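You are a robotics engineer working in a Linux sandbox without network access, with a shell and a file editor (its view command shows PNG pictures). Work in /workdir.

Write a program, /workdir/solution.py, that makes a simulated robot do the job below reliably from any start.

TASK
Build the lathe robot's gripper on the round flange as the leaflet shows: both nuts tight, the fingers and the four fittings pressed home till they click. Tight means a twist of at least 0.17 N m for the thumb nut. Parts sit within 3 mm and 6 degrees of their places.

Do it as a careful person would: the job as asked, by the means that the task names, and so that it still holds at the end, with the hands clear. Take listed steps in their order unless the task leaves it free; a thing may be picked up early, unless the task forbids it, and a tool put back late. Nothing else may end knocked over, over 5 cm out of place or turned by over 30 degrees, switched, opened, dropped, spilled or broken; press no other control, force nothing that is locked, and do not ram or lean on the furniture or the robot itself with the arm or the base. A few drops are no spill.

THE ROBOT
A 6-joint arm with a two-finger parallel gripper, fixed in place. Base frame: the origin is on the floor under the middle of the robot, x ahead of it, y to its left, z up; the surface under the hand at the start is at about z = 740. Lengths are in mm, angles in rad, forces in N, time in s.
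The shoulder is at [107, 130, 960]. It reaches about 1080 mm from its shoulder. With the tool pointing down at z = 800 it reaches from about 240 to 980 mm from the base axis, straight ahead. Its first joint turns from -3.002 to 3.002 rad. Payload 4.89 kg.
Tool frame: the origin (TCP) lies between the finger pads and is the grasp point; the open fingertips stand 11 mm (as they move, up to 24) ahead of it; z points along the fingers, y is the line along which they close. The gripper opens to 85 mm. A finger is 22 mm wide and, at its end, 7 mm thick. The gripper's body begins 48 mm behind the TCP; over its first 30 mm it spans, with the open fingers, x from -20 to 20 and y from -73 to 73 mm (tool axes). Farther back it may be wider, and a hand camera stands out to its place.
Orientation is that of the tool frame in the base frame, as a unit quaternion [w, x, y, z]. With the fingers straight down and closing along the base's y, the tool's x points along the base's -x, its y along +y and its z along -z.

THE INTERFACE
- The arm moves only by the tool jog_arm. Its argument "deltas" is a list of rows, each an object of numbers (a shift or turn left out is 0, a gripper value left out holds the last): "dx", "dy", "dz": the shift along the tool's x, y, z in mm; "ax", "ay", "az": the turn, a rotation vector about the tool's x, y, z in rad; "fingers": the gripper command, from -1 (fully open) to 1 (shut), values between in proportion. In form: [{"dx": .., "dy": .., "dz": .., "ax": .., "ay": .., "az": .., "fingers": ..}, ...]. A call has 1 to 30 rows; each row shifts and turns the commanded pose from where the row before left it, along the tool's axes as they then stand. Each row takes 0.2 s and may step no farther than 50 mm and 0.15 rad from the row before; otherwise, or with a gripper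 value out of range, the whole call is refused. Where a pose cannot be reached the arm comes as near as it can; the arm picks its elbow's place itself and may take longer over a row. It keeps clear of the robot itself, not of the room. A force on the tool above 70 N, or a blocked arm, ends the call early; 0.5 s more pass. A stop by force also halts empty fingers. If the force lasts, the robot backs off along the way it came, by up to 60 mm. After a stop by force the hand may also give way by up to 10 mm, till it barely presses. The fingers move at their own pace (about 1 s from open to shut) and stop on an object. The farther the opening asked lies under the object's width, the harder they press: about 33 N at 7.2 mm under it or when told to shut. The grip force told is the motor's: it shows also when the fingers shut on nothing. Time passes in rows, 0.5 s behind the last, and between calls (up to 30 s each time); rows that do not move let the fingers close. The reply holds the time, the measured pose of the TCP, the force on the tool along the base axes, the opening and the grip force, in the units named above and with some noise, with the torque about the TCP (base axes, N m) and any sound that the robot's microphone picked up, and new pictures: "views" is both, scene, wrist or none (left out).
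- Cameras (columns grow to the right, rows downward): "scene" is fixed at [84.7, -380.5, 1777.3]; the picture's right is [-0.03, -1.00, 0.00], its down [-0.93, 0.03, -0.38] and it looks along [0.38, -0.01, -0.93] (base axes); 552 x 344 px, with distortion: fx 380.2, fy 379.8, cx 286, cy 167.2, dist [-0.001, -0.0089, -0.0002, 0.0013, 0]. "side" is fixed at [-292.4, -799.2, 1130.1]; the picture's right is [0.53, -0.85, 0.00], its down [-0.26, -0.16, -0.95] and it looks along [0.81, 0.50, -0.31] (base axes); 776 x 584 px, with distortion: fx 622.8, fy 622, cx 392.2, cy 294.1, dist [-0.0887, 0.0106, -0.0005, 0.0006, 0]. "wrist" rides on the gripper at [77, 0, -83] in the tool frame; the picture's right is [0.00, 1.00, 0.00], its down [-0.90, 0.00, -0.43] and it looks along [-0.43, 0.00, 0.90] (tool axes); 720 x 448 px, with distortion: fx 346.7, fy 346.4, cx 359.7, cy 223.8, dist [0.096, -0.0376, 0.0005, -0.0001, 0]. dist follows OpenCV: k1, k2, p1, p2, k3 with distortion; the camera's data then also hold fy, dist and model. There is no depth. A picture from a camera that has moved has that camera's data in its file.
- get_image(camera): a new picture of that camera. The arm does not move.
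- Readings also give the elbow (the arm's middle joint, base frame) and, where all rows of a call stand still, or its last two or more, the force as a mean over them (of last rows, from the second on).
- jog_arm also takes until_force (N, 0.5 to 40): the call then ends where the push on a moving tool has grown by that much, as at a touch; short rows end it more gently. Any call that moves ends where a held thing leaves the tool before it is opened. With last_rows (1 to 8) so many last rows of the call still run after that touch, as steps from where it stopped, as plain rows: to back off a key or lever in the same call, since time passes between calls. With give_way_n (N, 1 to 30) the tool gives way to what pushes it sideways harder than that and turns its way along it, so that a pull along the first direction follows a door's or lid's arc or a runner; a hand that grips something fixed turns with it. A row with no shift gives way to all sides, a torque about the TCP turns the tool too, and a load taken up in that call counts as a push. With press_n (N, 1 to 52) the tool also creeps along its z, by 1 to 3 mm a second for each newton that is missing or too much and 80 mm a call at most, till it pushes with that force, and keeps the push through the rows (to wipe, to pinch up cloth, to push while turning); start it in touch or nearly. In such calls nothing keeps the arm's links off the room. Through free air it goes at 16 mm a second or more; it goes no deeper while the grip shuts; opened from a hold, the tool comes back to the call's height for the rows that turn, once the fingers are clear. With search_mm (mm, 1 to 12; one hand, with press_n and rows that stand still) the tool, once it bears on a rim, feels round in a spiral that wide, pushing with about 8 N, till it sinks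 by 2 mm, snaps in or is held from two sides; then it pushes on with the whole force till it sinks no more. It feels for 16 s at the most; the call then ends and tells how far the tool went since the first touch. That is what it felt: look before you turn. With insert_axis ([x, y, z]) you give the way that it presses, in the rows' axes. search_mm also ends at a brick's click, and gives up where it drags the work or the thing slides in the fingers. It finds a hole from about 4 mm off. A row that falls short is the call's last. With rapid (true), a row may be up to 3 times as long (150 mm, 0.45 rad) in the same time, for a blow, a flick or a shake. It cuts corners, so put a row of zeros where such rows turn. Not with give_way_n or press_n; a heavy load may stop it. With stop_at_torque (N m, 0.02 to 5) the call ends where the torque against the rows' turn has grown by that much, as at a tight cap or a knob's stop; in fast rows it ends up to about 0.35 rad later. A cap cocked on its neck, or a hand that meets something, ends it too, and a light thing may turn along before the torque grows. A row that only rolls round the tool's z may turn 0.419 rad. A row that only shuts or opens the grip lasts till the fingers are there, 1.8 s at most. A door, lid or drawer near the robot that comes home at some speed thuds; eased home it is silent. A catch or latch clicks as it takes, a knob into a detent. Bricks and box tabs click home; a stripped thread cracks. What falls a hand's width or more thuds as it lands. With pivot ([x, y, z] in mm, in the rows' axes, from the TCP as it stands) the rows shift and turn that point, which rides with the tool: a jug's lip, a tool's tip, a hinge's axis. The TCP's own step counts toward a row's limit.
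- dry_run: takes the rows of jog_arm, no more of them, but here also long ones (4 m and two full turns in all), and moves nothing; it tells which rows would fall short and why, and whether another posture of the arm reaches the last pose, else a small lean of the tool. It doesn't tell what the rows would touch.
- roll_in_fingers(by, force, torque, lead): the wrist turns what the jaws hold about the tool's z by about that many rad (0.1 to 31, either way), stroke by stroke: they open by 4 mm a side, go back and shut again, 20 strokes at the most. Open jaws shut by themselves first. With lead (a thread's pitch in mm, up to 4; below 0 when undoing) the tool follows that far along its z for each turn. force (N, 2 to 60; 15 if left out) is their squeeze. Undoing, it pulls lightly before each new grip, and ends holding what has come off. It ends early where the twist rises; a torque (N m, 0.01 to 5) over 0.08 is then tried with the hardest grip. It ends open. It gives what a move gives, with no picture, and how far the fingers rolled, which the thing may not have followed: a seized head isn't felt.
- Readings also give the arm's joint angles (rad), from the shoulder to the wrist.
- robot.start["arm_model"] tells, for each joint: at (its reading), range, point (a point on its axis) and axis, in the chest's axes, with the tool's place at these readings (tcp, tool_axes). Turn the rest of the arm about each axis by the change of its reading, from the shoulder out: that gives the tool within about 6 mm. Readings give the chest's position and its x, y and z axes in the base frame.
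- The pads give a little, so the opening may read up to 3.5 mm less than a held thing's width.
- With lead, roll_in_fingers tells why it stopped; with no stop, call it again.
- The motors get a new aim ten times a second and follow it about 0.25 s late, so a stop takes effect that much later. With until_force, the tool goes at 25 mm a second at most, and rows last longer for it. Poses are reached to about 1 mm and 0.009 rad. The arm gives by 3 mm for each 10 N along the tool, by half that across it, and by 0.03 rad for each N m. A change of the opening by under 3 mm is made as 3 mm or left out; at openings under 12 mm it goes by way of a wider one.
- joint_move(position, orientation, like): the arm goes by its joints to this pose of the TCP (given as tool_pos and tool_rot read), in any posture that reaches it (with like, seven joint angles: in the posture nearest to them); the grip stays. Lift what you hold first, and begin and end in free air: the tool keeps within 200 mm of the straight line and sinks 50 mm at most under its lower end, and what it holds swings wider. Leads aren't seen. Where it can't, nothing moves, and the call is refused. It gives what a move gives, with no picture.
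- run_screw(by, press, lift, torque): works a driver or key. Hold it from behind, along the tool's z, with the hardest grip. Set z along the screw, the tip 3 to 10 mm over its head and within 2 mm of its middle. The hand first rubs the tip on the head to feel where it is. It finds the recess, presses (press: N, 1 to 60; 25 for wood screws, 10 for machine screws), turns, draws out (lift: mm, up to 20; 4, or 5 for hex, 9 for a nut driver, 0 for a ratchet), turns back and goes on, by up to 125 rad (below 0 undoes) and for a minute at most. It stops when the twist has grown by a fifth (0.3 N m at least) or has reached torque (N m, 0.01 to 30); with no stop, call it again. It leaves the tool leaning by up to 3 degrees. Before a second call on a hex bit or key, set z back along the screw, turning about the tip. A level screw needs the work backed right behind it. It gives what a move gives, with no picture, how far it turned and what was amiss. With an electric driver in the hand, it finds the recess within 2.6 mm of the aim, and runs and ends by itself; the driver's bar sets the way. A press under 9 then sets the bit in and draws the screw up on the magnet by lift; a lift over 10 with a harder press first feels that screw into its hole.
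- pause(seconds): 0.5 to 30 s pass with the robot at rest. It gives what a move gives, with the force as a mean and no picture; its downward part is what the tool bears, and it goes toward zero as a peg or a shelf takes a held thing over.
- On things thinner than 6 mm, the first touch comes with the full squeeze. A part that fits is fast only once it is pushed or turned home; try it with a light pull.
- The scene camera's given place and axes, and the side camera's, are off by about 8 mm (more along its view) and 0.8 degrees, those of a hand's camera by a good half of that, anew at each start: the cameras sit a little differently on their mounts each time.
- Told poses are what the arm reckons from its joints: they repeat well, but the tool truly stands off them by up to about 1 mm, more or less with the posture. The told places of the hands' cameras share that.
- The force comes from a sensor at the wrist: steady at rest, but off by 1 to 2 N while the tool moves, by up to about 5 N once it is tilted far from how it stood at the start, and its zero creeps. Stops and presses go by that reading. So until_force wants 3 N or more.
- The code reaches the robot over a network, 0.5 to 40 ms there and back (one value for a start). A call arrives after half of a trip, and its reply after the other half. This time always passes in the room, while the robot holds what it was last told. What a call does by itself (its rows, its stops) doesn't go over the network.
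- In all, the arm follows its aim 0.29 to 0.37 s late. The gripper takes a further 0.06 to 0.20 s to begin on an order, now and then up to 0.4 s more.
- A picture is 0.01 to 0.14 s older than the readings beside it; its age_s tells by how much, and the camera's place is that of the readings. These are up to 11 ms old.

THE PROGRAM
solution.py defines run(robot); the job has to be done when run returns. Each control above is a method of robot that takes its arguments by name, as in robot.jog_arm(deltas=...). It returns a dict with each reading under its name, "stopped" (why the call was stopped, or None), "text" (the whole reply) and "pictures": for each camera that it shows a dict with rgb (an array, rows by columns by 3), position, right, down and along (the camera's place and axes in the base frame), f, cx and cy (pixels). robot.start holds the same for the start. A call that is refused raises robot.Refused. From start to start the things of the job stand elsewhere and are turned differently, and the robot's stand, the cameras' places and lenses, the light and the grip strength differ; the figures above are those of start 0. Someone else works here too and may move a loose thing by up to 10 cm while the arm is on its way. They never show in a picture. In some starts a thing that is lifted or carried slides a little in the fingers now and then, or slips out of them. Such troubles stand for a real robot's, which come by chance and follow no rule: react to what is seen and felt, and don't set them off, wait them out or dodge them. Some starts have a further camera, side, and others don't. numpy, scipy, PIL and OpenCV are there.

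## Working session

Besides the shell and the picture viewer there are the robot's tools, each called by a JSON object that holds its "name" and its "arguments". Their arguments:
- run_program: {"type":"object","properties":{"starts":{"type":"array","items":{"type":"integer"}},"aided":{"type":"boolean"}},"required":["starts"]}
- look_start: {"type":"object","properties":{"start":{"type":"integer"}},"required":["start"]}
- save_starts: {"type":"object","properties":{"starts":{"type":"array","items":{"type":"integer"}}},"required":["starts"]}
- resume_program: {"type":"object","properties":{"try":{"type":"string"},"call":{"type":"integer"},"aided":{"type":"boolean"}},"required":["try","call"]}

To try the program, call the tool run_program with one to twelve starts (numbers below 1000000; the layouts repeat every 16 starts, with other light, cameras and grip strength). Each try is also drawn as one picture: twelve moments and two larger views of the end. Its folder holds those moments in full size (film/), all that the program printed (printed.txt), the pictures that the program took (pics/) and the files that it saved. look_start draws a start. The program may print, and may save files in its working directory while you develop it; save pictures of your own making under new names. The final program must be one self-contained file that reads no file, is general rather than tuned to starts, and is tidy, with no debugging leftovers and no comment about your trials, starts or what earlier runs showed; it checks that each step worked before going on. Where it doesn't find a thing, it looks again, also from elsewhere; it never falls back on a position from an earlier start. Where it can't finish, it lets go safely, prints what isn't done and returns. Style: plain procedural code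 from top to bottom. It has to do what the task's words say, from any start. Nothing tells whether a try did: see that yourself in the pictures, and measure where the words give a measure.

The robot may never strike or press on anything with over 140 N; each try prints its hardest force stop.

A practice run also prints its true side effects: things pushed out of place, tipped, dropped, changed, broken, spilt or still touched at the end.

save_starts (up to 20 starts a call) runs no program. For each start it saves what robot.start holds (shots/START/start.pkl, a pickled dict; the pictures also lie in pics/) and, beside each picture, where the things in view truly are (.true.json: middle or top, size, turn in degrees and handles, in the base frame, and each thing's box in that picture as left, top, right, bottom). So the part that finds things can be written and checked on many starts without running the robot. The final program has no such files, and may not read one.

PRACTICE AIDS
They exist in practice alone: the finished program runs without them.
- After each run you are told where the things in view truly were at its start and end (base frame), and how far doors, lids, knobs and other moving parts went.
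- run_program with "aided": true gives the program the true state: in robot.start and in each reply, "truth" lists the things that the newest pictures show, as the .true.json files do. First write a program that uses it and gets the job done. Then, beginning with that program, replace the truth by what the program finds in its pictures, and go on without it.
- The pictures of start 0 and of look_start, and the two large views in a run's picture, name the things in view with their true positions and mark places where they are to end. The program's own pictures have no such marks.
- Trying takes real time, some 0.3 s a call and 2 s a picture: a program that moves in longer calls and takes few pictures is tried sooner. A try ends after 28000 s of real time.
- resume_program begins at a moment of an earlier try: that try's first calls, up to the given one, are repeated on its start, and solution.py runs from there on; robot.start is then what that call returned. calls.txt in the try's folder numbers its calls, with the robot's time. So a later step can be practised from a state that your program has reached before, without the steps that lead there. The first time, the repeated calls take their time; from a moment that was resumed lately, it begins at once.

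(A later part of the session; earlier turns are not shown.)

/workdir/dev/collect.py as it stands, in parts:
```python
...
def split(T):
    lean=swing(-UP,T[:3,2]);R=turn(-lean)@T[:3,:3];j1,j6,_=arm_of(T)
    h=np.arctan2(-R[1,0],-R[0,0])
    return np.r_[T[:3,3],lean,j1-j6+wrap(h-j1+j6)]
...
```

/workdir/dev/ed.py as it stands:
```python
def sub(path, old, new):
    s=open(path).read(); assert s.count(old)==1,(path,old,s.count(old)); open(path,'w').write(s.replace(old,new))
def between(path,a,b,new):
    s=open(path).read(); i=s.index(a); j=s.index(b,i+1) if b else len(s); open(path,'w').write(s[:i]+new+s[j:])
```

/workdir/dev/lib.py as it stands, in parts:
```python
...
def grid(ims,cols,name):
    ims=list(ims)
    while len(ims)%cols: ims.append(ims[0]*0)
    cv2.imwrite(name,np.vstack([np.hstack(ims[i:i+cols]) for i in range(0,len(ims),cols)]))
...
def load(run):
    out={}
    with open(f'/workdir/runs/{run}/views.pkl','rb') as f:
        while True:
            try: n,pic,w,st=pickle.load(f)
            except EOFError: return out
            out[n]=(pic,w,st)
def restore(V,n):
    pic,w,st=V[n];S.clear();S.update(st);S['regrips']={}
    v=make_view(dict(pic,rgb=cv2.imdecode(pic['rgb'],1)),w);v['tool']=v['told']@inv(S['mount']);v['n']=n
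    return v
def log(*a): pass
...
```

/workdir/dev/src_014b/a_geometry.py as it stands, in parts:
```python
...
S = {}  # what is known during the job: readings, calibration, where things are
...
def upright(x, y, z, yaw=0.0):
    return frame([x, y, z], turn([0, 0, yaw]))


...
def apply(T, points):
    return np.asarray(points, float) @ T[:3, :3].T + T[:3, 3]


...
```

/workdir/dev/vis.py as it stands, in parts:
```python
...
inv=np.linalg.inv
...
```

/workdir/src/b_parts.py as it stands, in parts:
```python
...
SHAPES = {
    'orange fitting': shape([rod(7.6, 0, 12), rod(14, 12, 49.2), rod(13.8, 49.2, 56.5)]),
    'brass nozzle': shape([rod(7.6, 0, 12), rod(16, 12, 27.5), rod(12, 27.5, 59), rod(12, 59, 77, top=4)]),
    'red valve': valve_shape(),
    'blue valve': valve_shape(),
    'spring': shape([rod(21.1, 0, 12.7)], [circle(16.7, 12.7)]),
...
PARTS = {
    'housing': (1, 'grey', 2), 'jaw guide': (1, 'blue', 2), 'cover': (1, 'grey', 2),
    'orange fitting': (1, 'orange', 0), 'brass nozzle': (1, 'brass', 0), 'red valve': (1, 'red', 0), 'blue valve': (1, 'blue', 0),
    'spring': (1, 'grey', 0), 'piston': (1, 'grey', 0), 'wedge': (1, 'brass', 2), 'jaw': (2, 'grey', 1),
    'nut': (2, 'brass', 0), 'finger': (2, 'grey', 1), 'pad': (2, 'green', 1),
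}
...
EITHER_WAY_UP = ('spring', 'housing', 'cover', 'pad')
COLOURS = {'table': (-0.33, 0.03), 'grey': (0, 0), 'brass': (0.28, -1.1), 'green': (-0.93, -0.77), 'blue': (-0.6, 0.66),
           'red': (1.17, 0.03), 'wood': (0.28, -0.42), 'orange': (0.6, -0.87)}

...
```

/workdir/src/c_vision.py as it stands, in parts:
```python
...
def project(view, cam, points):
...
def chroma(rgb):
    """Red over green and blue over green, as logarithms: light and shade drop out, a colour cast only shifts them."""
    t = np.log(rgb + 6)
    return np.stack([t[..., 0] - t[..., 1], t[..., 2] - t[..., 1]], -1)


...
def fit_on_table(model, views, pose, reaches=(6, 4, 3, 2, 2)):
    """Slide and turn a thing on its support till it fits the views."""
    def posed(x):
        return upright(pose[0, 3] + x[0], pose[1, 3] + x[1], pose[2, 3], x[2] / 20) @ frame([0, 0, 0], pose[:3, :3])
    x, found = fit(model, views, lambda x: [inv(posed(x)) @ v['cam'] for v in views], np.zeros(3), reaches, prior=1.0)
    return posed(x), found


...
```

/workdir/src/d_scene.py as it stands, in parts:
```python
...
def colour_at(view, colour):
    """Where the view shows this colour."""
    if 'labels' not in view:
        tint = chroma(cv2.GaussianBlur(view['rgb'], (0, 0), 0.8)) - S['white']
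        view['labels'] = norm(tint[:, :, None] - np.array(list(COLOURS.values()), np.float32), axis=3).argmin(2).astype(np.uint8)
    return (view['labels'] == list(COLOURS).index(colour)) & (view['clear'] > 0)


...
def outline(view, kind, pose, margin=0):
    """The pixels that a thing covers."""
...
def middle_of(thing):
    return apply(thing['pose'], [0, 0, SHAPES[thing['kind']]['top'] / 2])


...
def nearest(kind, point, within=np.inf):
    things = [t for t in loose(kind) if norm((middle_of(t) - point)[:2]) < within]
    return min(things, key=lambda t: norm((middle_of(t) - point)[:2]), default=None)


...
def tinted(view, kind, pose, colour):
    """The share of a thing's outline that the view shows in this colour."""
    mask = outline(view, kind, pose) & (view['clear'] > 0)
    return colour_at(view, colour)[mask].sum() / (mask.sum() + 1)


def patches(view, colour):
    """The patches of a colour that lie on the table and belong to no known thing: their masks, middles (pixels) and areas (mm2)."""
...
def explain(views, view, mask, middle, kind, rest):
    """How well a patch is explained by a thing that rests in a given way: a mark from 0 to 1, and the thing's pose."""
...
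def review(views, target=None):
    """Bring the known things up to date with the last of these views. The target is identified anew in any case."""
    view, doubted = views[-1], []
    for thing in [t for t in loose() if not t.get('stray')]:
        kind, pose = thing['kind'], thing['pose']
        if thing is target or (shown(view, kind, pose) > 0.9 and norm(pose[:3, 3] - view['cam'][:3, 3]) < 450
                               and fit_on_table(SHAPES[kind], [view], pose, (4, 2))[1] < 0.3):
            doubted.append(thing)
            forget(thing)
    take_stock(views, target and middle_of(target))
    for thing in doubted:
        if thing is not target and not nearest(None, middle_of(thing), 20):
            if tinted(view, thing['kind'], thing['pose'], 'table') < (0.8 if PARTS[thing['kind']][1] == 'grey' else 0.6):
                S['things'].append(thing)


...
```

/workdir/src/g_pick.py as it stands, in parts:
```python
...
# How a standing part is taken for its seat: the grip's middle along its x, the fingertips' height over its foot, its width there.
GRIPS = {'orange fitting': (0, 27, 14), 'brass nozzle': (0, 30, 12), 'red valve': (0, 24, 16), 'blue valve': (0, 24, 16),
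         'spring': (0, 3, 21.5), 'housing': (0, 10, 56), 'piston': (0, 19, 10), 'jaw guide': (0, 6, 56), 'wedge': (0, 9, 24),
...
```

```bash
cd /workdir/dev; cat lib.py | head -70; cat pics.py; python pics.py 021_start104:35,36,68,69
```

```text
import pickle,glob,sys,json,os,time
exec(''.join(open(f).read() for f in sorted(glob.glob('/workdir/src/[a-z]_*.py'))))
np.set_printoptions(suppress=True,linewidth=200,precision=2)
def data(s):
    return pickle.load(open(f'/workdir/runs/00{6 if s<8 else 7}_start{s}/data.pkl','rb'))
def truth(s):
    out={}
    for f in glob.glob(f'/workdir/shots/{s}/pics/*.true.json'):
        j=json.load(open(f))
        for t in (j if isinstance(j,list) else j.get('things',j)):
            out[(t['name'],tuple(t.get('middle',t.get('top'))))]=t
    return list(out.values())
def grid(ims,cols,name):
    ims=list(ims)
    while len(ims)%cols: ims.append(ims[0]*0)
    cv2.imwrite(name,np.vstack([np.hstack(ims[i:i+cols]) for i in range(0,len(ims),cols)]))
def truth(s):
    out={}
    for f in glob.glob(f'/workdir/shots/{s}/pics/*.true.json'):
        for t in json.load(open(f))['things']: out[(t['name'],tuple(t['centre']))]=t
    return list(out.values())
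def overlay(model,views,pose,size=200,pad=12,text=None):
    out=[]
    for view in views:
        _,uv,n,_=seen_edges(model,view,inv(pose)@view['cam'])
        if len(uv)<5: continue
        c=(uv.min(0)+uv.max(0))/2; half=(uv.max(0)-uv.min(0)).max()/2+pad
        k=size/(2*half)
        M=np.array([[-k,0,size/2+k*c[0]],[0,-k,size/2+k*c[1]]])
        im=cv2.warpAffine(view['rgb'][:,:,::-1].astype(np.uint8),M,(size,size),flags=cv2.INTER_CUBIC)
        for p in uv@M[:,:2].T+M[:,2]: cv2.circle(im,(int(p[0]*16),int(p[1]*16)),10,(255,0,255),-1,cv2.LINE_AA,4)
        if text: cv2.putText(im,text,(2,12),0,0.4,(0,255,255),1)
        out.append(im)
    return out
def setup(s):
    d=data(s);F,C,M=pickle.load(open('/workdir/dev/cals.pkl','rb'))[s]
    S.clear();S.update(table=F[2,3]-36,correction=C,mount=M,flange=F)
    return [make_view(v[1],v[3]) for v in d['views']]
def setup(s):
    d=data(s);F,C,M=pickle.load(open('/workdir/dev/cals.pkl','rb'))[s]
    S.clear();S.update(table=F[2,3]-36,correction=C,mount=M,flange=F,things=[])
    V=[make_view(v[1],v[3]) for v in d['views']]
    S['white']=np.mean([np.median(chroma(sample(v['rgb'],project(v,v['cam'],apply(F,circle(60,0)))[None]))[0],0) for v in V[:8]],0)
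    return V
def load(run):
    out={}
    with open(f'/workdir/runs/{run}/views.pkl','rb') as f:
        while True:
            try: n,pic,w,st=pickle.load(f)
            except EOFError: return out
            out[n]=(pic,w,st)
def restore(V,n):
    pic,w,st=V[n];S.clear();S.update(st);S['regrips']={}
    v=make_view(dict(pic,rgb=cv2.imdecode(pic['rgb'],1)),w);v['tool']=v['told']@inv(S['mount']);v['n']=n
    return v
def log(*a): pass
def show(*a): pass
def bgr(v): return np.ascontiguousarray(v['picture']['rgb'][::-1,::-1,::-1])
def ranks(): return ''
from lib import *
ims=[]
for a in sys.argv[1:]:
    run,ns=a.split(':');V=load(run)
    for n in map(int,ns.split(',')):
        n=n if n>0 else max(V)+1+n
        im=bgr(restore(V,n));cv2.putText(im,f'{run} {n}',(4,440),0,0.6,(0,255,255),1)
        ims.append(cv2.resize(im,None,fx=0.8,fy=0.8,interpolation=cv2.INTER_AREA))
grid(ims,min(3,len(ims)),'/workdir/dev/o.png')
```

View /workdir/dev/o.png

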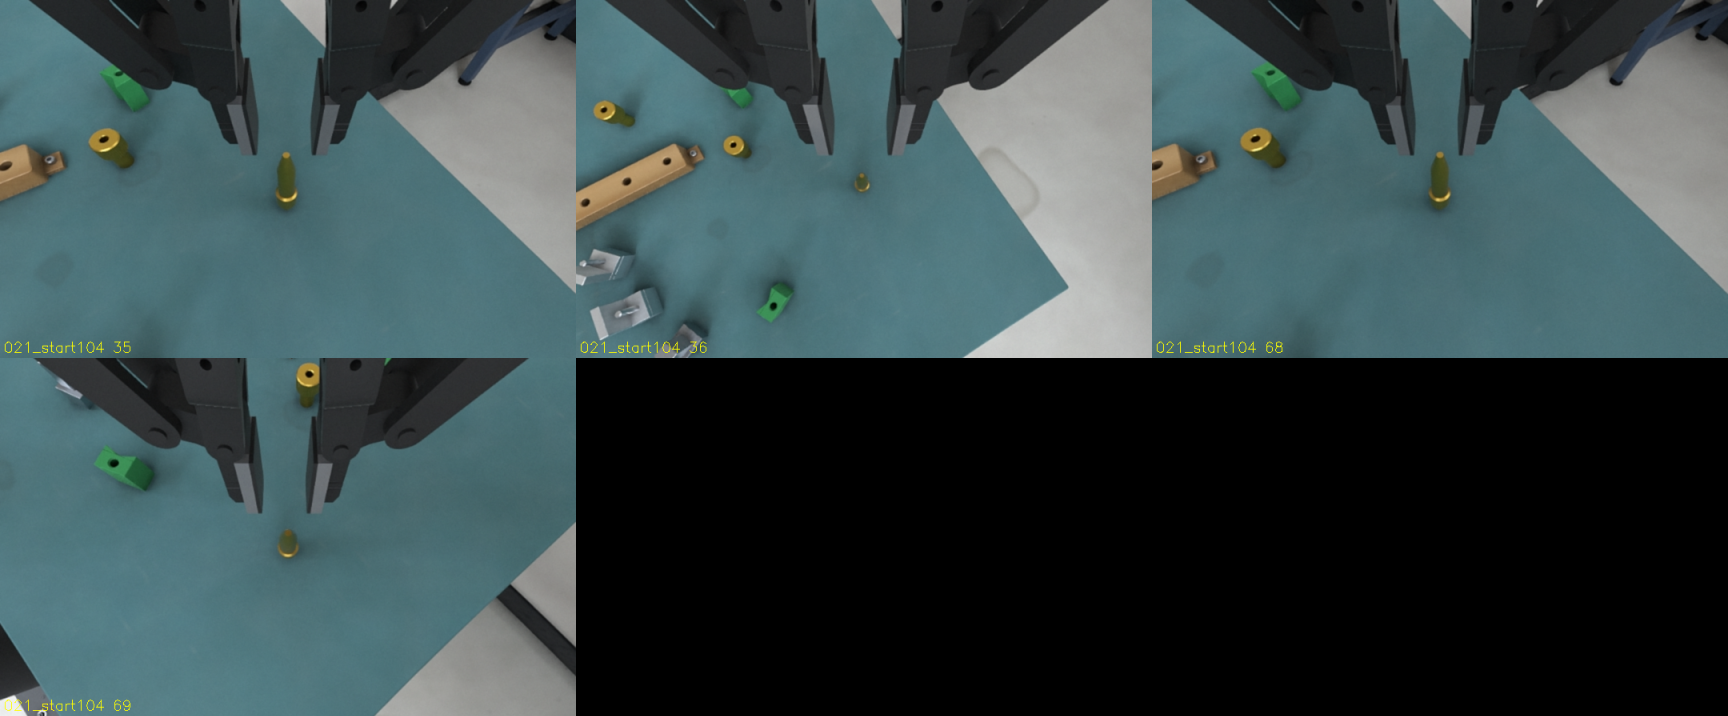

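```bash
cd /workdir/dev; export OMP_NUM_THREADS=1 OPENBLAS_NUM_THREADS=1; cat > t31.py <<'E'
from lib import *
V=load('021_start104')
ims=[]
for n in (35,36,68,69):
    v=restore(V,n)
    S['things']=[t for t in S['things'] if t['kind']!='brass nozzle']
    true=S['flange']@upright(480.3,-50,-36,0)
    print(n,'true fit',fit_on_table(SHAPES['brass nozzle'],[v],true)[1],{c:round(tinted(v,'brass nozzle',true,c),2) for c in COLOURS})
    m=outline(v,'brass nozzle',true)
    t=(chroma(v['rgb'])-S['white'])[cv2.erode(np.uint8(m),np.ones((5,5)))>0]
    print(np.percentile(t,[10,50,90],axis=0).T, S['white'])
    for mask,mid,area in patches(v,'brass'):
        mark,pose=explain([v],v,mask,mid,'brass nozzle',np.eye(4))
        print('  ',mid,area,mark,(inv(S['flange'])@pose)[:3,3])
E
python t31.py
```

```text
35 true fit 0.6656054824788791 {'table': np.float64(0.12), 'grey': np.float64(0.08), 'brass': np.float64(0.17), 'green': np.float64(0.0), 'blue': np.float64(0.0), 'red': np.float64(0.0), 'wood': np.float64(0.62), 'orange': np.float64(0.0)}
[[-0.14 -0.08  0.14]
 [-0.79 -0.7  -0.51]] [-0.02  0.01]
   [362.85 240.47] 77.24173808633881 0.2983529241428625 [480.58 -49.75 -36.  ]
36 true fit 0.5957579516418386 {'table': np.float64(0.12), 'grey': np.float64(0.26), 'brass': np.float64(0.0), 'green': np.float64(0.0), 'blue': np.float64(0.0), 'red': np.float64(0.0), 'wood': np.float64(0.62), 'orange': np.float64(0.0)}
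[[-0.14 -0.08  0.11]
 [-0.58 -0.46 -0.36]] [-0.02  0.01]
68 true fit 0.6777281157039294 {'table': np.float64(0.14), 'grey': np.float64(0.07), 'brass': np.float64(0.18), 'green': np.float64(0.0), 'blue': np.float64(0.0), 'red': np.float64(0.0), 'wood': np.float64(0.61), 'orange': np.float64(0.0)}
[[-0.15 -0.08  0.14]
 [-0.8  -0.7  -0.49]] [-0.02  0.01]
   [360.37 238.49] 93.68879261973346 0.37018462507262107 [480.99 -49.99 -36.  ]
69 true fit 0.5591173493169657 {'table': np.float64(0.14), 'grey': np.float64(0.21), 'brass': np.float64(0.01), 'green': np.float64(0.0), 'blue': np.float64(0.0), 'red': np.float64(0.0), 'wood': np.float64(0.63), 'orange': np.float64(0.0)}
[[-0.15 -0.07  0.16]
 [-0.65 -0.47 -0.33]] [-0.02  0.01]
```

```bash
cd /workdir; export OMP_NUM_THREADS=1 OPENBLAS_NUM_THREADS=1; cp -r src dev/src_021; cat dev/t7.py; cat dev/t29.py; cat dev/t30.py; cat dev/t27b.py; cat dev/drops.py
```

```text
from lib import *
np.set_printoptions(legacy="1.25")
NM={'coil spring':'spring','cylinder housing':'housing','brass wedge':'wedge','cover plate':'cover','sliding jaw':'jaw','grip pad':'pad','gripper finger':'finger','thumb nut':'nut','red air valve':'red valve'}
for s in map(int,sys.argv[1:]):
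    V=setup(s);F=S['flange'];t=time.time()
    L=find_leaflet(V);L0=find_leaflet(V[:8])
    S['things']=[dict(kind='flange',pose=F,fixed=True),dict(kind='leaflet',pose=L,fixed=True)]
    note_table(V);take_stock(V[:1]+V[8:])
    q=apply(inv(F),S['spots'])
    print('start',s,round(time.time()-t,1),'s',len(S['things']),(inv(F)@L)[:2,3].round(),None if L0 is None else ((inv(F)@L0)[:2,3].round(),round(np.degrees(yaw_of(L0)-yaw_of(L)))),q.min(0)[:2].round(),q.max(0)[:2].round(),np.c_[np.degrees(np.arctan2(*(S['edges'][:,:2]@F[:2,:2]).T[::-1])),S['edges'][:,2]+S['edges'][:,:2]@F[:2,3]].ravel().round())
    T=truth(s);used=set()
    for th in S['things'][2:]:
        kind,pose,mark=th['kind'],th['pose'],th['mark']
        k=min(range(len(T)),key=lambda k:norm(np.array(T[k]['centre'][:2])-pose[:2,3]));tt=T[k]
        d=norm(np.array(tt['centre'][:2])-pose[:2,3]);nm=NM.get(tt['name'],tt['name'])
        sym=PARTS.get(kind,(0,0,0))[2];dy=np.degrees(wrap((yaw_of(pose)-np.radians(tt['yaw']))*sym))/max(sym,1)
        ok=((d<3 and nm==kind and abs(dy)<5) or (d>15 and kind in('blue valve','rack','orange fitting'))) and pose[2,2]>0.99
        if ok and d<3: used.add(k)
        if not ok or mark<0.45: print('  ','ok ' if ok else 'BAD',kind,round(mark,2),pose[2,:3].round(1),(nm,round(d,1),round(dy)),(inv(F)@pose)[:2,3].round())
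    m=[T[k]['name'] for k in range(len(T)) if k not in used]
    if m: print('   missing',m)
    pickle.dump({k:v for k,v in S.items() if k!='ranks'},open(f'state{s}.pkl','wb'))
exec(open('/workdir/dev/lib.py').read())
def log(*a): print('    ',*a)
for s,(kind,ns,V) in pickle.load(open('dev/strays.pkl','rb')).items():
    vs=[restore(V,n) for n in ns];print(s,kind,ns[2])
    sp=changed_spots(kind,vs[:2],vs[2:4])
    if sp and str(s) in sys.argv:
        p,f=any_pose(kind,vs[2:4]+vs[-3:],sp[0])
        print('   ->',apply(inv(S['flange']),middle_of(dict(kind=kind,pose=p))),(inv(S['flange'])@p)[:3,2],round(f,2))
exec(open('/workdir/dev/lib.py').read())
kind,ns,V=pickle.load(open('dev/strays.pkl','rb'))['75.1']
vs=[restore(V,n) for n in ns];t=time.time()
sp=changed_spots(kind,vs[:2],vs[2:4]);p,f=any_pose(kind,vs[2:4]+vs[-3:],sp[0]);print(time.time()-t)
th=dict(kind=kind,pose=p,mark=f,stray=True);S['things'].append(th)
t=time.time();pl=plan_shift(th)
print(pl and (pl[0]['width'],(p@pl[0]['tool'])[2,2],pl[1][2,2]),round(time.time()-t,1))
grid(overlay(SHAPES[kind],vs[2:],p,size=300),5,'dev/o.png')
print(pl and (inv(p)@p@pl[0]["tool"]));sys.exit();pts=obstacles(th);w=regrips(kind)
r=[(round(grip_room(p,make_grip(kind,T,wd),pts),1),round(wd),round((p@T)[2,2],2)) for T,wd in zip(w['tools'],w['widths']) if (p@T)[2,2]<-0.49]
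print(len(r),sorted(r)[-12:])
exec(open('/workdir/dev/lib.py').read())
import re
out=pickle.load(open('dev/strays.pkl','rb'))
for d in sorted(glob.glob('runs/017_start*')):
    L=open(d+'/log.txt').read().splitlines();V=None;ph=[];k=0
    for i,l in enumerate(L):
        if l.startswith('STEP'): kind=l[5:];first=len(ph)
        if l.startswith('photo'): ph.append(int(l[6:]))
        if l.startswith('changed') and L[i-1].startswith('photo'):
            V=V or load(d[5:]);ns=ph[first:first+2]+ph[-2:]+[ph[-1]+j for j in (1,2,3)]
            k+=1;out[d[-2:]+'.%d'%k]=(kind,ns,{n:V[n] for n in ns})
pickle.dump(out,open('dev/strays.pkl','wb'))


# practice only: let parts go on purpose, to try the recovery
import zlib
DR = dict(done=set())
_line_up = line_up
def line_up(seat, depth):
    if 'rng' not in DR:
        DR['rng'] = np.random.default_rng(zlib.crc32(np.asarray(S['robot'].start['pictures']['wrist']['rgb']).tobytes()))
        DR['first'] = DR['rng'].integers(1, 18)
        log('DROPS from step', DR['first'])
    rng, step, held = DR['rng'], len(built()), S['held']
    if step not in DR['done']:
        DR['done'].add(step)
        over = step >= DR['first']
        if over:
            poses = sum(route(raised(seat @ inv(held['pose']), depth + 25)), [])
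            near = np.array([norm(((T @ held['pose'])[:2, 3] - S['flange'][:2, 3])) for T in poses])
            ks = np.flatnonzero((near < 85) if over else (near > 85))
            if len(ks):
                k = int(rng.choice(ks[-2:] if over and rng.random() < 0.6 else ks))
                if k > 3: jog(poses[:k - 3])
                rows = []
                for j in range(max(k - 3, 0), min(k + 1, len(poses))):
                    d = inv(S['aim']) @ poses[j]; S['aim'] = poses[j]
                    rows.append(dict(zip(('dx', 'dy', 'dz', 'ax', 'ay', 'az'), map(float, np.r_[d[:3, 3], turn_of(d[:3, :3])]))))
                    if j >= k - (k < len(poses) - 2): rows[-1]['fingers'] = float(max(-1, 1 - (held['grip']['width'] + 8) / 42.5))
                heard(S['robot'].jog_arm(deltas=rows))
                S['opening'] = S['reply']['grip_width']
                log('DROP', held['kind'], 'over' if over else 'table')
                raise Slipped
    return _line_up(seat, depth)
```

```bash
cd /workdir; cat src/e_arm.py
```

```text
# ---------------------------------------------------------------- the arm's reach and its room to move

def posture(T):
    """For a tool pose: the first and last joint's angles, the arm's stretch, and its joints from the hand to the elbow."""
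    wrist = apply(T, [0, 0, -242])
    away = wrist - S['shoulder']
    first = np.arctan2(away[1], away[0]) - np.arcsin(min(1.0, 134 / norm(away[:2])))
    side = np.array([-np.sin(first), np.cos(first), 0])
    across = np.cross(T[:3, 2], side)
    bend = wrist - 100 * across / norm(across)
    arm = bend - 134 * side - S['shoulder']
    stretch = norm(arm)
    along = (stretch ** 2 + 425 ** 2 - 392 ** 2) / (2 * stretch)
    elbow = S['shoulder'] + (along * arm + np.sqrt(max(425 ** 2 - along ** 2, 0)) * np.cross(arm, side)) / stretch
    joints = [apply(T, [0, 0, -125]), wrist, bend, bend - 127 * side, elbow]
    return first, np.arctan2(T[:3, 0] @ side, T[:3, 1] @ side), stretch, joints


def reachable(T):
    """Whether the arm gets to a pose. Far round to the right it would meet the post on its own stand."""
    first, last, stretch, _ = posture(T)
    return np.interp(stretch, [200, 300, 550, 700], [-1.68, -1.85, -1.88, -2.0]) < first < 2.9 and abs(last) < 2.95 and 200 < stretch < 802


def drawn_in(T):
    """The pose, moved toward the robot as far as the arm's length calls for."""
    inward = (S['shoulder'] - T[:3, 3]) * [1, 1, 0]
    for _ in range(150):
        if posture(T)[2] < 802:
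            break
        T = frame(3 * inward / norm(inward)) @ T
    return T


def obstacles(but=None):
    return np.vstack([cloud_of(t['kind'], t['pose']) for t in S['things'] if t is not but])


def box_gap(points, middles, halves):
    d = abs(points[:, None] - middles) - halves
    return (norm(np.maximum(d, 0), axis=2) + np.minimum(d.max(2), 0)).min(initial=99)


def room(T, width, points):
    """The least gap between these points and the hand and arm, with the tool at this pose."""
    local = apply(inv(T), points)
    gap = box_gap(local[(abs(local - [20, 0, -60]) < 125).all(1)], *hand_boxes(width))
    joints = posture(T)[3]
    high = points[points[:, 2] > min(j[2] for j in joints) - 100]
    for a, b in zip(joints, joints[1:]):
        s = np.clip((high - a) @ (b - a) / norm(b - a) ** 2, 0, 1)
        gap = min(gap, norm(high - a - s[:, None] * (b - a), axis=1).min(initial=999) - 62)
    return gap


def lowest(T, width):
    """The height of the hand's lowest point over the table."""
    middles, halves = hand_boxes(width)
    hand = (apply(T, middles)[:, 2] - halves @ abs(T[2, :3])).min()
    return min(hand, min(j[2] for j in posture(T)[3]) - 75) - S['table']


def part_room(kind, pose, points):
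    """The least gap between these points and the box round a part."""
    low, high = SHAPES[kind]['cloud'].min(0), SHAPES[kind]['cloud'].max(0)
    local = apply(inv(pose), points)
    return box_gap(local[(abs(local) < 160).all(1)], (low + high)[None] / 2, (high - low)[None] / 2)


def between(A, B):
    """Poses from one to another, a row apart, with the hand turning the way that its last joint allows."""
    ends = []
    for T in (A, B):
        first, last = posture(T)[:2]
        lean = swing(-UP, T[:3, 2])
        level = turn(-lean) @ T[:3, :3]
        ends.append(np.r_[T[:3, 3], lean, first - last + wrap(np.arctan2(-level[1, 0], -level[0, 0]) - first + last)])
    step = ends[1] - ends[0]
    count = int(max(norm(step[:3]) / 40, (norm(step[3:6]) + abs(step[6])) / 0.135) + 0.999)
    return [frame(p[:3], turn(p[3:6]) @ pointing_down(p[6])) for p in np.linspace(*ends, count + 1)[1:]]


def route(goal):
    """A way to the goal: up, across and down, as low as there is room. A load, which may slide or fall, is raised late."""
    start, points, held = S['aim'], obstacles(), S['held']
    level, sag = (start[2, 3], held['grip']['reach'] / 2) if held else (max(start[2, 3], goal[2, 3]), 0)

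    def gap(T, slide=0):
        free = min(room(T, S['opening'], points), lowest(T, S['opening']))
        if held:
            pose = raised(T @ held['pose'], -slide)
            free = min(free, part_room(held['kind'], pose, points) - 3, cloud_of(held['kind'], pose)[:, 2].min() - S['table'])
        return free

    def chain(corners):
        return [T for a, b in zip(corners, corners[1:]) for T in between(a, b)]

    first, last = (raised(T, level - T[2, 3]) for T in (start, goal))
    front = frame([*apply(S['flange'], [0, -80, 0])[:2], level], goal[:3, :3])
    best, leeways = (-99, None), [max(0, 14 - gap(T)) for T in (start, goal)]
    for corners in ([first, last], [first, front, last]):
        poses, lifts = [first] + chain(corners), [0]
        for T in poses:
            lifts.append(next((h for h in range(lifts[-1], 300, 10) if gap(drawn_in(raised(T, h)), sag) > 12), lifts[-1]))
        top = max(lifts[-1], goal[2, 3] - level)
        poses = [drawn_in(raised(T, h if held else top)) for T, h in zip(poses, lifts[2:-1] + [top, top])]
        up, across, down = between(start, poses[0]), chain(poses), between(poses[-1], goal)
        least = min([gap(T) + leeways[0] for T in up] + [gap(T) for T in across] + [gap(T) + leeways[1] for T in down], default=99)
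        best = max(best, (least, (up, across, down)), key=lambda b: b[0])
        if least > 9:
            break
    if best[0] < 3:
        raise Trouble('there is no free way for the arm')
    return best[1]


# ---------------------------------------------------------------- moving

GIVE = np.array([0.15, 0.15, 0.4])  # mm for each newton


def heard(reply):
    S['reply'] = reply
    S['clicks'] += any(line.startswith('heard') and 'snap' in line for line in reply['text'].splitlines())
    log('   ', reply['t'], tool_pose()[:3, 3].round(1), reply['wrist_force'], reply['grip_width'], (reply['stopped'] or '')[:60], extra(reply))  #DEV
    return reply


def tool_pose():
    w, x, y, z = S['reply']['tool_rot']
    return frame(S['reply']['tool_pos'], Rotation.from_quat([x, y, z, w]).as_matrix())


def jog(poses, **options):
    """Run through the poses. Returns why the arm stopped early, or None."""
    for i in range(0, len(poses), 30):
        rows = []
        for T in poses[i:i + 30]:
            step = inv(S['aim']) @ T
            rows.append(dict(zip(('dx', 'dy', 'dz', 'ax', 'ay', 'az'), map(float, np.r_[step[:3, 3], turn_of(step[:3, :3])]))))
            S['aim'] = T
        reply = heard(S['robot'].jog_arm(deltas=rows, **options))
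        miss = inv(S['aim']) @ tool_pose()
        if reply['stopped'] or 'press_n' in options or norm(miss[:3, 3]) > 2 or norm(turn_of(miss[:3, :3])) > 0.03:
            S['aim'] = frame(-GIVE * reply['wrist_force']) @ tool_pose()
        if S['held'] and (reply['grip_width'] < S['opening'] - 5 or 'left the tool' in (reply['stopped'] or '')):
            raise Slipped
        if reply['stopped'] or (norm(miss[:3, 3]) > 9 and 'press_n' not in options):
            return reply['stopped'] or 'the arm fell short'
    return None


def move(goal, **options):
    return jog(between(S['aim'], goal), **options)


def travel(goal):
    """Go to a pose by a free way. With a load, or after a stop, the hand comes down by touch and stays short of what it meets."""
    for again in (False, True, True):
        up, across, down = route(goal)
        wary = dict(until_force=6) if again or S['held'] else {}
        if not jog(up) and not jog(across, **(wary if again else {})):
            if not jog(down, **wary):
                return
            if wary:
                log('TOUCHED ON THE WAY DOWN')  #DEV
                move(drawn_in(raised(tool_pose(), 20)))
                return
        log('STOPPED ON THE WAY')  #DEV
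        move(drawn_in(raised(tool_pose(), 60)))
    raise Trouble('the arm was stopped on its way')


def settle(goal, **options):
    """Go to a pose nearby, and take out what the arm misses it by. Returns why the arm stopped early, or None."""
    stopped = move(goal, **options)
    for _ in range(0 if stopped else 3):
        now = tool_pose()
        shift, twist = goal[:3, 3] - now[:3, 3], turn_of(goal[:3, :3] @ now[:3, :3].T)
        shift, twist = shift * (abs(shift) > 0.65), twist * (abs(twist) > 0.006)
        if not shift.any() and not twist.any():
            break
        S['aim'] = frame(goal[:3, 3] - shift, turn(-twist) @ goal[:3, :3])
        move(goal)
    return stopped


def open_to(width):
    S['opening'] = float(np.clip(width, 0, 85))
    heard(S['robot'].jog_arm(deltas=[dict(fingers=1 - S['opening'] / 42.5)]))


def photo():
    view = make_view(S['robot'].get_image(camera='wrist')['pictures']['wrist'], S['reply']['grip_width'])
    view['tool'] = view['told'] @ inv(S['mount'])
    keep(view)  #DEV
    return view


def looking(point, heading, elevation, distance):
    """The tool's pose at which the hand camera has this point in the middle of its picture."""
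    slant = np.radians(elevation) - np.arcsin(S['mount'][2, 2])
    aim = frame(point, pointing_down(heading) @ turn([0, slant, 0]))
    return aim @ frame(-S['mount'][:3, 3] - distance * S['mount'][:3, 2])


def look_at(point, heading, elevation=70, distance=200):
    """Take a picture of a place, from the free and reachable stand that is nearest to the one asked for."""
    points = obstacles()
    stands = [(abs(dh) + abs(de) / 40 + dd / 80, looking(point, heading + dh, elevation + de, distance + dd))
              for dh in np.arange(-3, 3.1, 0.5) for de in (0, -12, 12, -24, -36) for dd in (0, 40, 90, 160)]
    for _, T in sorted(stands, key=lambda s: s[0]):
        if reachable(T) and T[2, 2] < -0.75 and room(T, S['opening'], points) > 18 and lowest(T, S['opening']) > 55:
            travel(T)
            return photo()
    raise Trouble('there is no stand to look from')


def outward(point):
    return np.arctan2(*(point - S['shoulder'])[1::-1])
```

```bash
cd /workdir; export OMP_NUM_THREADS=1 OPENBLAS_NUM_THREADS=1; cat > /tmp/e1.py <<'E'
exec(open('dev/ed.py').read())
sub('src/b_parts.py',"""COLOURS = {'table': (-0.33, 0.03), 'grey': (0, 0), 'brass': (0.28, -1.1), 'green': (-0.93, -0.77), 'blue': (-0.6, 0.66),
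           'red': (1.17, 0.03), 'wood': (0.28, -0.42), 'orange': (0.6, -0.87)}""",
"""# The tints of each colour; brass looks olive where it mirrors the table.
COLOURS = {'table': [(-0.33, 0.03)], 'grey': [(0, 0)], 'brass': [(0.28, -1.1), (-0.1, -0.65)], 'green': [(-0.93, -0.77)],
           'blue': [(-0.6, 0.66)], 'red': [(1.17, 0.03)], 'wood': [(0.28, -0.42)], 'orange': [(0.6, -0.87)]}""")
sub('src/d_scene.py',"""        view['labels'] = norm(tint[:, :, None] - np.array(list(COLOURS.values()), np.float32), axis=3).argmin(2).astype(np.uint8)""",
"""        view['labels'] = np.uint8(np.argmin([norm(tint[:, :, None] - np.float32(t), axis=3).min(2) for t in COLOURS.values()], 0))""")
sub('src/d_scene.py',"""        if thing is not target and not nearest(None, middle_of(thing), 20):
            if tinted(view, thing['kind'], thing['pose'], 'table') < (0.8 if PARTS[thing['kind']][1] == 'grey' else 0.6):
                S['things'].append(thing)""",
"""        kind, pose = thing['kind'], thing['pose']
        if thing is target:
            still_there = fit_on_table(SHAPES[kind], [view], pose, (3, 2, 2))[1] > 0.55
        else:
            still_there = tinted(view, kind, pose, 'table') < (0.8 if PARTS[kind][1] == 'grey' else 0.6)
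        if still_there and not nearest(None, middle_of(thing), 20):
            S['things'].append(thing)""")
E
python /tmp/e1.py; cd dev; python t31.py | grep -v "^\[\|^ \["; (python t7.py 0 1 2 3 4 5 6 7 > /tmp/a.txt &  python t7.py 8 9 10 11 12 13 14 15 > /tmp/b.txt; wait); cat /tmp/a.txt /tmp/b.txt | cut -c1-110 | sed 's/ s \([0-9]*\) .*/ s \1/'
```

```text
35 true fit 0.6656054824788791 {'table': np.float64(0.12), 'grey': np.float64(0.05), 'brass': np.float64(0.78), 'green': np.float64(0.0), 'blue': np.float64(0.0), 'red': np.float64(0.0), 'wood': np.float64(0.05), 'orange': np.float64(0.0)}
   [362.6  219.94] 502.63841401830206 0.665026072862837 [480.58 -49.75 -36.  ]
36 true fit 0.5957579516418386 {'table': np.float64(0.12), 'grey': np.float64(0.2), 'brass': np.float64(0.45), 'green': np.float64(0.0), 'blue': np.float64(0.0), 'red': np.float64(0.0), 'wood': np.float64(0.23), 'orange': np.float64(0.0)}
   [362.98 220.13] 151.1911857213411 0.5984107810668946 [480.09 -50.29 -36.  ]
68 true fit 0.6777281157039294 {'table': np.float64(0.13), 'grey': np.float64(0.04), 'brass': np.float64(0.78), 'green': np.float64(0.0), 'blue': np.float64(0.0), 'red': np.float64(0.0), 'wood': np.float64(0.05), 'orange': np.float64(0.0)}
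   [360.73 220.13] 498.01230087804885 0.675406408235798 [480.99 -49.98 -36.  ]
69 true fit 0.5591173493169657 {'table': np.float64(0.14), 'grey': np.float64(0.12), 'brass': np.float64(0.52), 'green': np.float64(0.0), 'blue': np.float64(0.0), 'red': np.float64(0.0), 'wood': np.float64(0.21), 'orange': np.float64(0.0)}
   [360.47 216.9 ] 177.51660789204897 0.5588048681396308 [480.95 -49.9  -36.  ]
start 0 6.0 s 21
start 1 6.3 s 21
start 2 6.6 s 21
start 3 5.8 s 21
start 4 7.7 s 21
   BAD pad 0.38 [0. 0. 1.] ('pad', 10.1, 6) [147. 133.]
   missing ['grip pad']
start 5 9.9 s 21
start 6 6.4 s 20
   missing ['piston']
start 7 7.3 s 21
start 8 8.5 s 21
start 9 8.8 s 21
   BAD spring 0.4 [1. 0. 0.] ('jaw', 12.6, 0) [478. -31.]
   missing ['sliding jaw']
start 10 6.2 s 21
start 11 7.0 s 21
start 12 7.0 s 21
start 13 6.2 s 21
start 14 5.8 s 21
start 15 6.0 s 21
```

```bash
cd /workdir; export OMP_NUM_THREADS=1 OPENBLAS_NUM_THREADS=1; cat > dev/t32.py <<'E'
exec(open('/workdir/dev/lib.py').read())
import re
out={}
for d in sorted(glob.glob('runs/020_start*'))+['runs/021_start104']:
    L=open(d+'/log.txt').read().splitlines();V=None;k=0
    for i,l in enumerate(L):
        if l.startswith('work'):
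            kind=l[5:l.index('[')].strip();ns=eval(l[l.index('['):])
            j=next((j for j in range(i,len(L)) if L[j].startswith('  # any')),None)
            if j is None: continue
            ph=[int(x[6:]) for x in L[i:j] if x.startswith('photo')]
            if len(ph)!=3: continue
            key=d.split('start')[1]+'.%d'%ns[2]
            if key in out: continue
            V=V or load(d[5:]);ns=ns+ph
            out[key]=(kind,ns,{n:V[n] for n in ns})
            print(key,kind,ns[2:],L[j][8+len(kind):][:80])
pickle.dump(out,open('dev/strays2.pkl','wb'))
E
python dev/t32.py | tr -s ' '
```

```text
80.52 housing [52, 53, 54, 55, 56] 56 [ -21.58 -128.44 -29.22] 174.2 found 0.37 -0.09
80.72 piston [72, 73, 74, 75, 76] 76 [ 4.1 4.89 28.2 ] 139.2 found 0.59 0.25
80.90 jaw guide [90, 91, 92, 93, 94] 94 [-71.73 16.88 -38.27] -87.8 found 0.34 0.08
80.106 wedge [106, 107, 108, 109, 110] 110 [-13.25 -1.22 57.2 ] 70.9 found 0.77 -0.17
80.129 jaw [129, 130, 131, 132, 133] 133 [-72.6 62.72 -24.1 ] -68.6 found 0.14 -0.6
80.161 jaw [161, 162, 163, 164, 165] 165 [-34.22 0.99 54.88] -104.4 found 0.73 0.19
81.52 blue valve [52, 53, 54, 55, 56] 56 [116.47 -77.95 109.51] 103.7 found 0.17 0.33
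81.107 piston [107, 108, 109, 110, 111] 111 [ 1.28 -0.59 31.47] -45.0 found 0.57 -0.96
81.123 piston [123, 124, 125, 126, 127] 127 [-124.74 -40.48 -26.93] -45.4 found 0.65 -1.0
81.138 piston [138, 139, 140, 141, 142] 142 [-137.3 -29.47 127.9 ] 97.9 found 0.11 -0.57
81.151 piston [151, 152, 153, 154, 155] 155 [-137.44 -29.11 126.82] 97.2 found 0.13 -0.56
81.180 jaw guide [180, 181, 182, 183, 184] 184 [ -22.22 -119.68 -39.22] 137.7 found 0.49 0.99
81.201 wedge [201, 202, 203, 204, 205] 205 [ 0.57 0.07 35.74] 178.8 found 0.67 1.0
81.211 jaw [211, 212, 213, 214, 215] 215 [32.92 11.13 53.85] 0.2 found 0.6 1.0
81.231 jaw [231, 232, 233, 234, 235] 235 [147.76 -16.97 163.56] 126.5 found 0.16 -1.0
81.248 cover [248, 249, 250, 251, 252] 252 [-52.36 58.4 -41.1 ] -127.9 found 0.29 -0.35
81.290 nut [290, 291, 292, 293, 294] 294 [-40.4 -3.8 61.34] 135.0 found 0.64 1.0
81.308 finger [308, 309, 310, 311, 312] 312 [22.05 0.77 63.55] 0.1 found 0.65 1.0
81.324 finger [324, 325, 326, 327, 328] 328 [-23.47 0.47 63.41] 178.5 found 0.7 1.0
81.336 pad [336, 337, 338, 339, 340] 340 [ 28.81 89.03 -10.94] -28.3 found 0.14 -0.8
81.350 pad [350, 351, 352, 353, 354] 354 [ 30.46 90. -16.48] -28.8 found 0.14 -0.8
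82.114 cover [114, 115, 116, 117, 118] 118 [ -9.78 48.68 -14.74] -170.8 found 0.39 0.18
82.128 cover [128, 129, 130, 131, 132] 132 [-18.63 22.69 50.69] -179.2 found 0.37 0.61
83.53 housing [53, 54, 55, 56, 57] 57 [-49.11 -8. 4.07] -148.1 found 0.62 0.98
83.71 piston [71, 72, 73, 74, 75] 75 [ 6.7 -64.87 10.52] -44.9 found 0.62 -1.0
83.117 jaw guide [117, 118, 119, 120, 121] 121 [ -32.04 -117.65 -33.35] -171.2 found 0.3 -0.26
83.137 wedge [137, 138, 139, 140, 141] 141 [ 0.67 -0.38 46.59] 179.7 found 0.64 0.79
83.160 jaw [160, 161, 162, 163, 164] 164 [21.76 11.32 50.8 ] 0.0 found 0.64 0.44
83.178 jaw [178, 179, 180, 181, 182] 182 [-20.79 0.06 36.1 ] -179.4 found 0.64 1.0
83.188 cover [188, 189, 190, 191, 192] 192 [-35.45 42.53 27.54] 174.2 found 0.57 -0.0
85.126 finger [126, 127, 128, 129, 130] 130 [-32.79 53.15 49.87] 16.6 found 0.7 0.72
85.147 pad [147, 148, 149, 150, 151] 151 [-16. -7.53 91.1 ] -85.1 found 0.71 -0.01
85.165 pad [165, 166, 167, 168, 169] 169 [-6.18 -6.91 81.94] 178.8 found 0.74 0.95
86.77 wedge [77, 78, 79, 80, 81] 81 [-162.87 -28.14 13.06] 91.7 found 0.24 -0.3
86.107 cover [107, 108, 109, 110, 111] 111 [-87.36 74.51 -38.95] 72.8 found 0.26 -0.87
86.138 nut [138, 139, 140, 141, 142] 142 [136.62 -65.55 -55.75] 129.6 found 0.01 0.81
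86.195 finger [195, 196, 197, 198, 199] 199 [ 87.11 115.89 -24.4 ] 162.2 found 0.71 0.01
86.217 finger [217, 218, 219, 220, 221] 221 [-37.06 0.09 78.32] 16.5 found 0.36 -0.16
86.231 finger [231, 232, 233, 234, 235] 235 [-37.13 0.4 79.29] 15.6 found 0.35 -0.16
88.74 wedge [74, 75, 76, 77, 78] 78 [ 12.4 -72.37 11.22] -52.5 found 0.75 -0.21
89.33 red valve [33, 34, 35, 36, 37] 37 [-11.25 -38.77 39.14] -45.1 found 0.52 -1.0
89.58 blue valve [58, 59, 60, 61, 62] 62 [-22.86 -29.91 4.93] 154.3 found 0.49 0.06
89.75 spring [75, 76, 77, 78, 79] 79 [-30.45 -33.55 10.29] 73.1 found 0.47 -0.07
90.111 nut [111, 112, 113, 114, 115] 115 [-42.07 -3.26 61.97] 135.0 found 0.71 1.0
90.129 finger [129, 130, 131, 132, 133] 133 [23.71 -0.64 83.66] 1.4 found 0.54 -1.0
90.156 finger [156, 157, 158, 159, 160] 160 [129.57 -63.64 -12.21] -6.7 found 0.54 -1.0
90.174 pad [174, 175, 176, 177, 178] 178 [ 72.35 90.75 -26.7 ] -82.6 found 0.07 -1.0
90.207 pad [207, 208, 209, 210, 211] 211 [-73.02 133.21 -35.18] 46.9 found 0.6 1.0
91.27 brass nozzle [27, 28, 29, 30, 31] 31 [-132.04 101.46 -29.67] 134.8 found 0.33 0.02
91.59 red valve [59, 60, 61, 62, 63] 63 [ 5.98 -76.44 7.03] 113.4 found 0.54 0.04
91.76 blue valve [76, 77, 78, 79, 80] 80 [-19.97 -50.06 6.45] 69.1 found 0.57 0.06
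91.98 spring [98, 99, 100, 101, 102] 102 [-26.78 -26.17 0.21] 135.3 found 0.58 1.0
91.116 housing [116, 117, 118, 119, 120] 120 [ 8.67 -16.72 -3.84] 158.6 found 0.32 0.04
91.131 housing [131, 132, 133, 134, 135] 135 [ 8.87 -16.96 -3.1 ] 158.5 found 0.31 0.05
93.53 blue valve [53, 54, 55, 56, 57] 57 [-16.2 -13.53 7.38] 158.8 found 0.33 -0.02
93.64 blue valve [64, 65, 66, 67, 68] 68 [-16.71 -15.71 -0.42] 152.3 found 0.33 0.23
94.52 housing [52, 53, 54, 55, 56] 56 [ 11.98 -131.89 -30.85] 159.7 found 0.4 -0.09
94.148 finger [148, 149, 150, 151, 152] 152 [ 56.75 -149.19 -59.83] -108.7 found 0.24 0.94
94.175 finger [175, 176, 177, 178, 179] 179 [-22.31 0.21 72.26] 178.8 found 0.77 0.98
94.192 pad [192, 193, 194, 195, 196] 196 [ 3.72 -1.39 78.71] 0.6 found 0.74 0.87
94.210 pad [210, 211, 212, 213, 214] 214 [ 3.23 -13.51 62.92] -166.5 found 0.62 1.0
```

```bash
cd /workdir; export OMP_NUM_THREADS=1 OPENBLAS_NUM_THREADS=1; cat > dev/t33.py <<'E'
exec(open('/workdir/dev/lib.py').read())
C=pickle.load(open('dev/strays2.pkl','rb'));ims=[]
for key in sys.argv[1:]:
    kind,ns,V=C[key]
    for n in (ns[2],ns[4],ns[5],ns[6]):
        v=restore(V,n);c=project(v,v['cam'],apply(S['flange'],[[0,0,20]]))[0]
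        half=150*346/norm(v['cam'][:3,3]-S['flange'][:3,3]);k=300/(2*half)
        im=cv2.warpAffine(np.ascontiguousarray(v['picture']['rgb'][:,:,::-1]),np.array([[-k,0,150+k*c[0]],[0,-k,150+k*c[1]]]),(300,300))
        cv2.putText(im,f'{key} {n}',(2,14),0,0.5,(0,255,255),1);ims.append(im)
grid(ims,4,'dev/o.png')
E
python dev/t33.py 82.114 91.116 80.52 83.117 86.217 93.53
```

```text
(no output)
```

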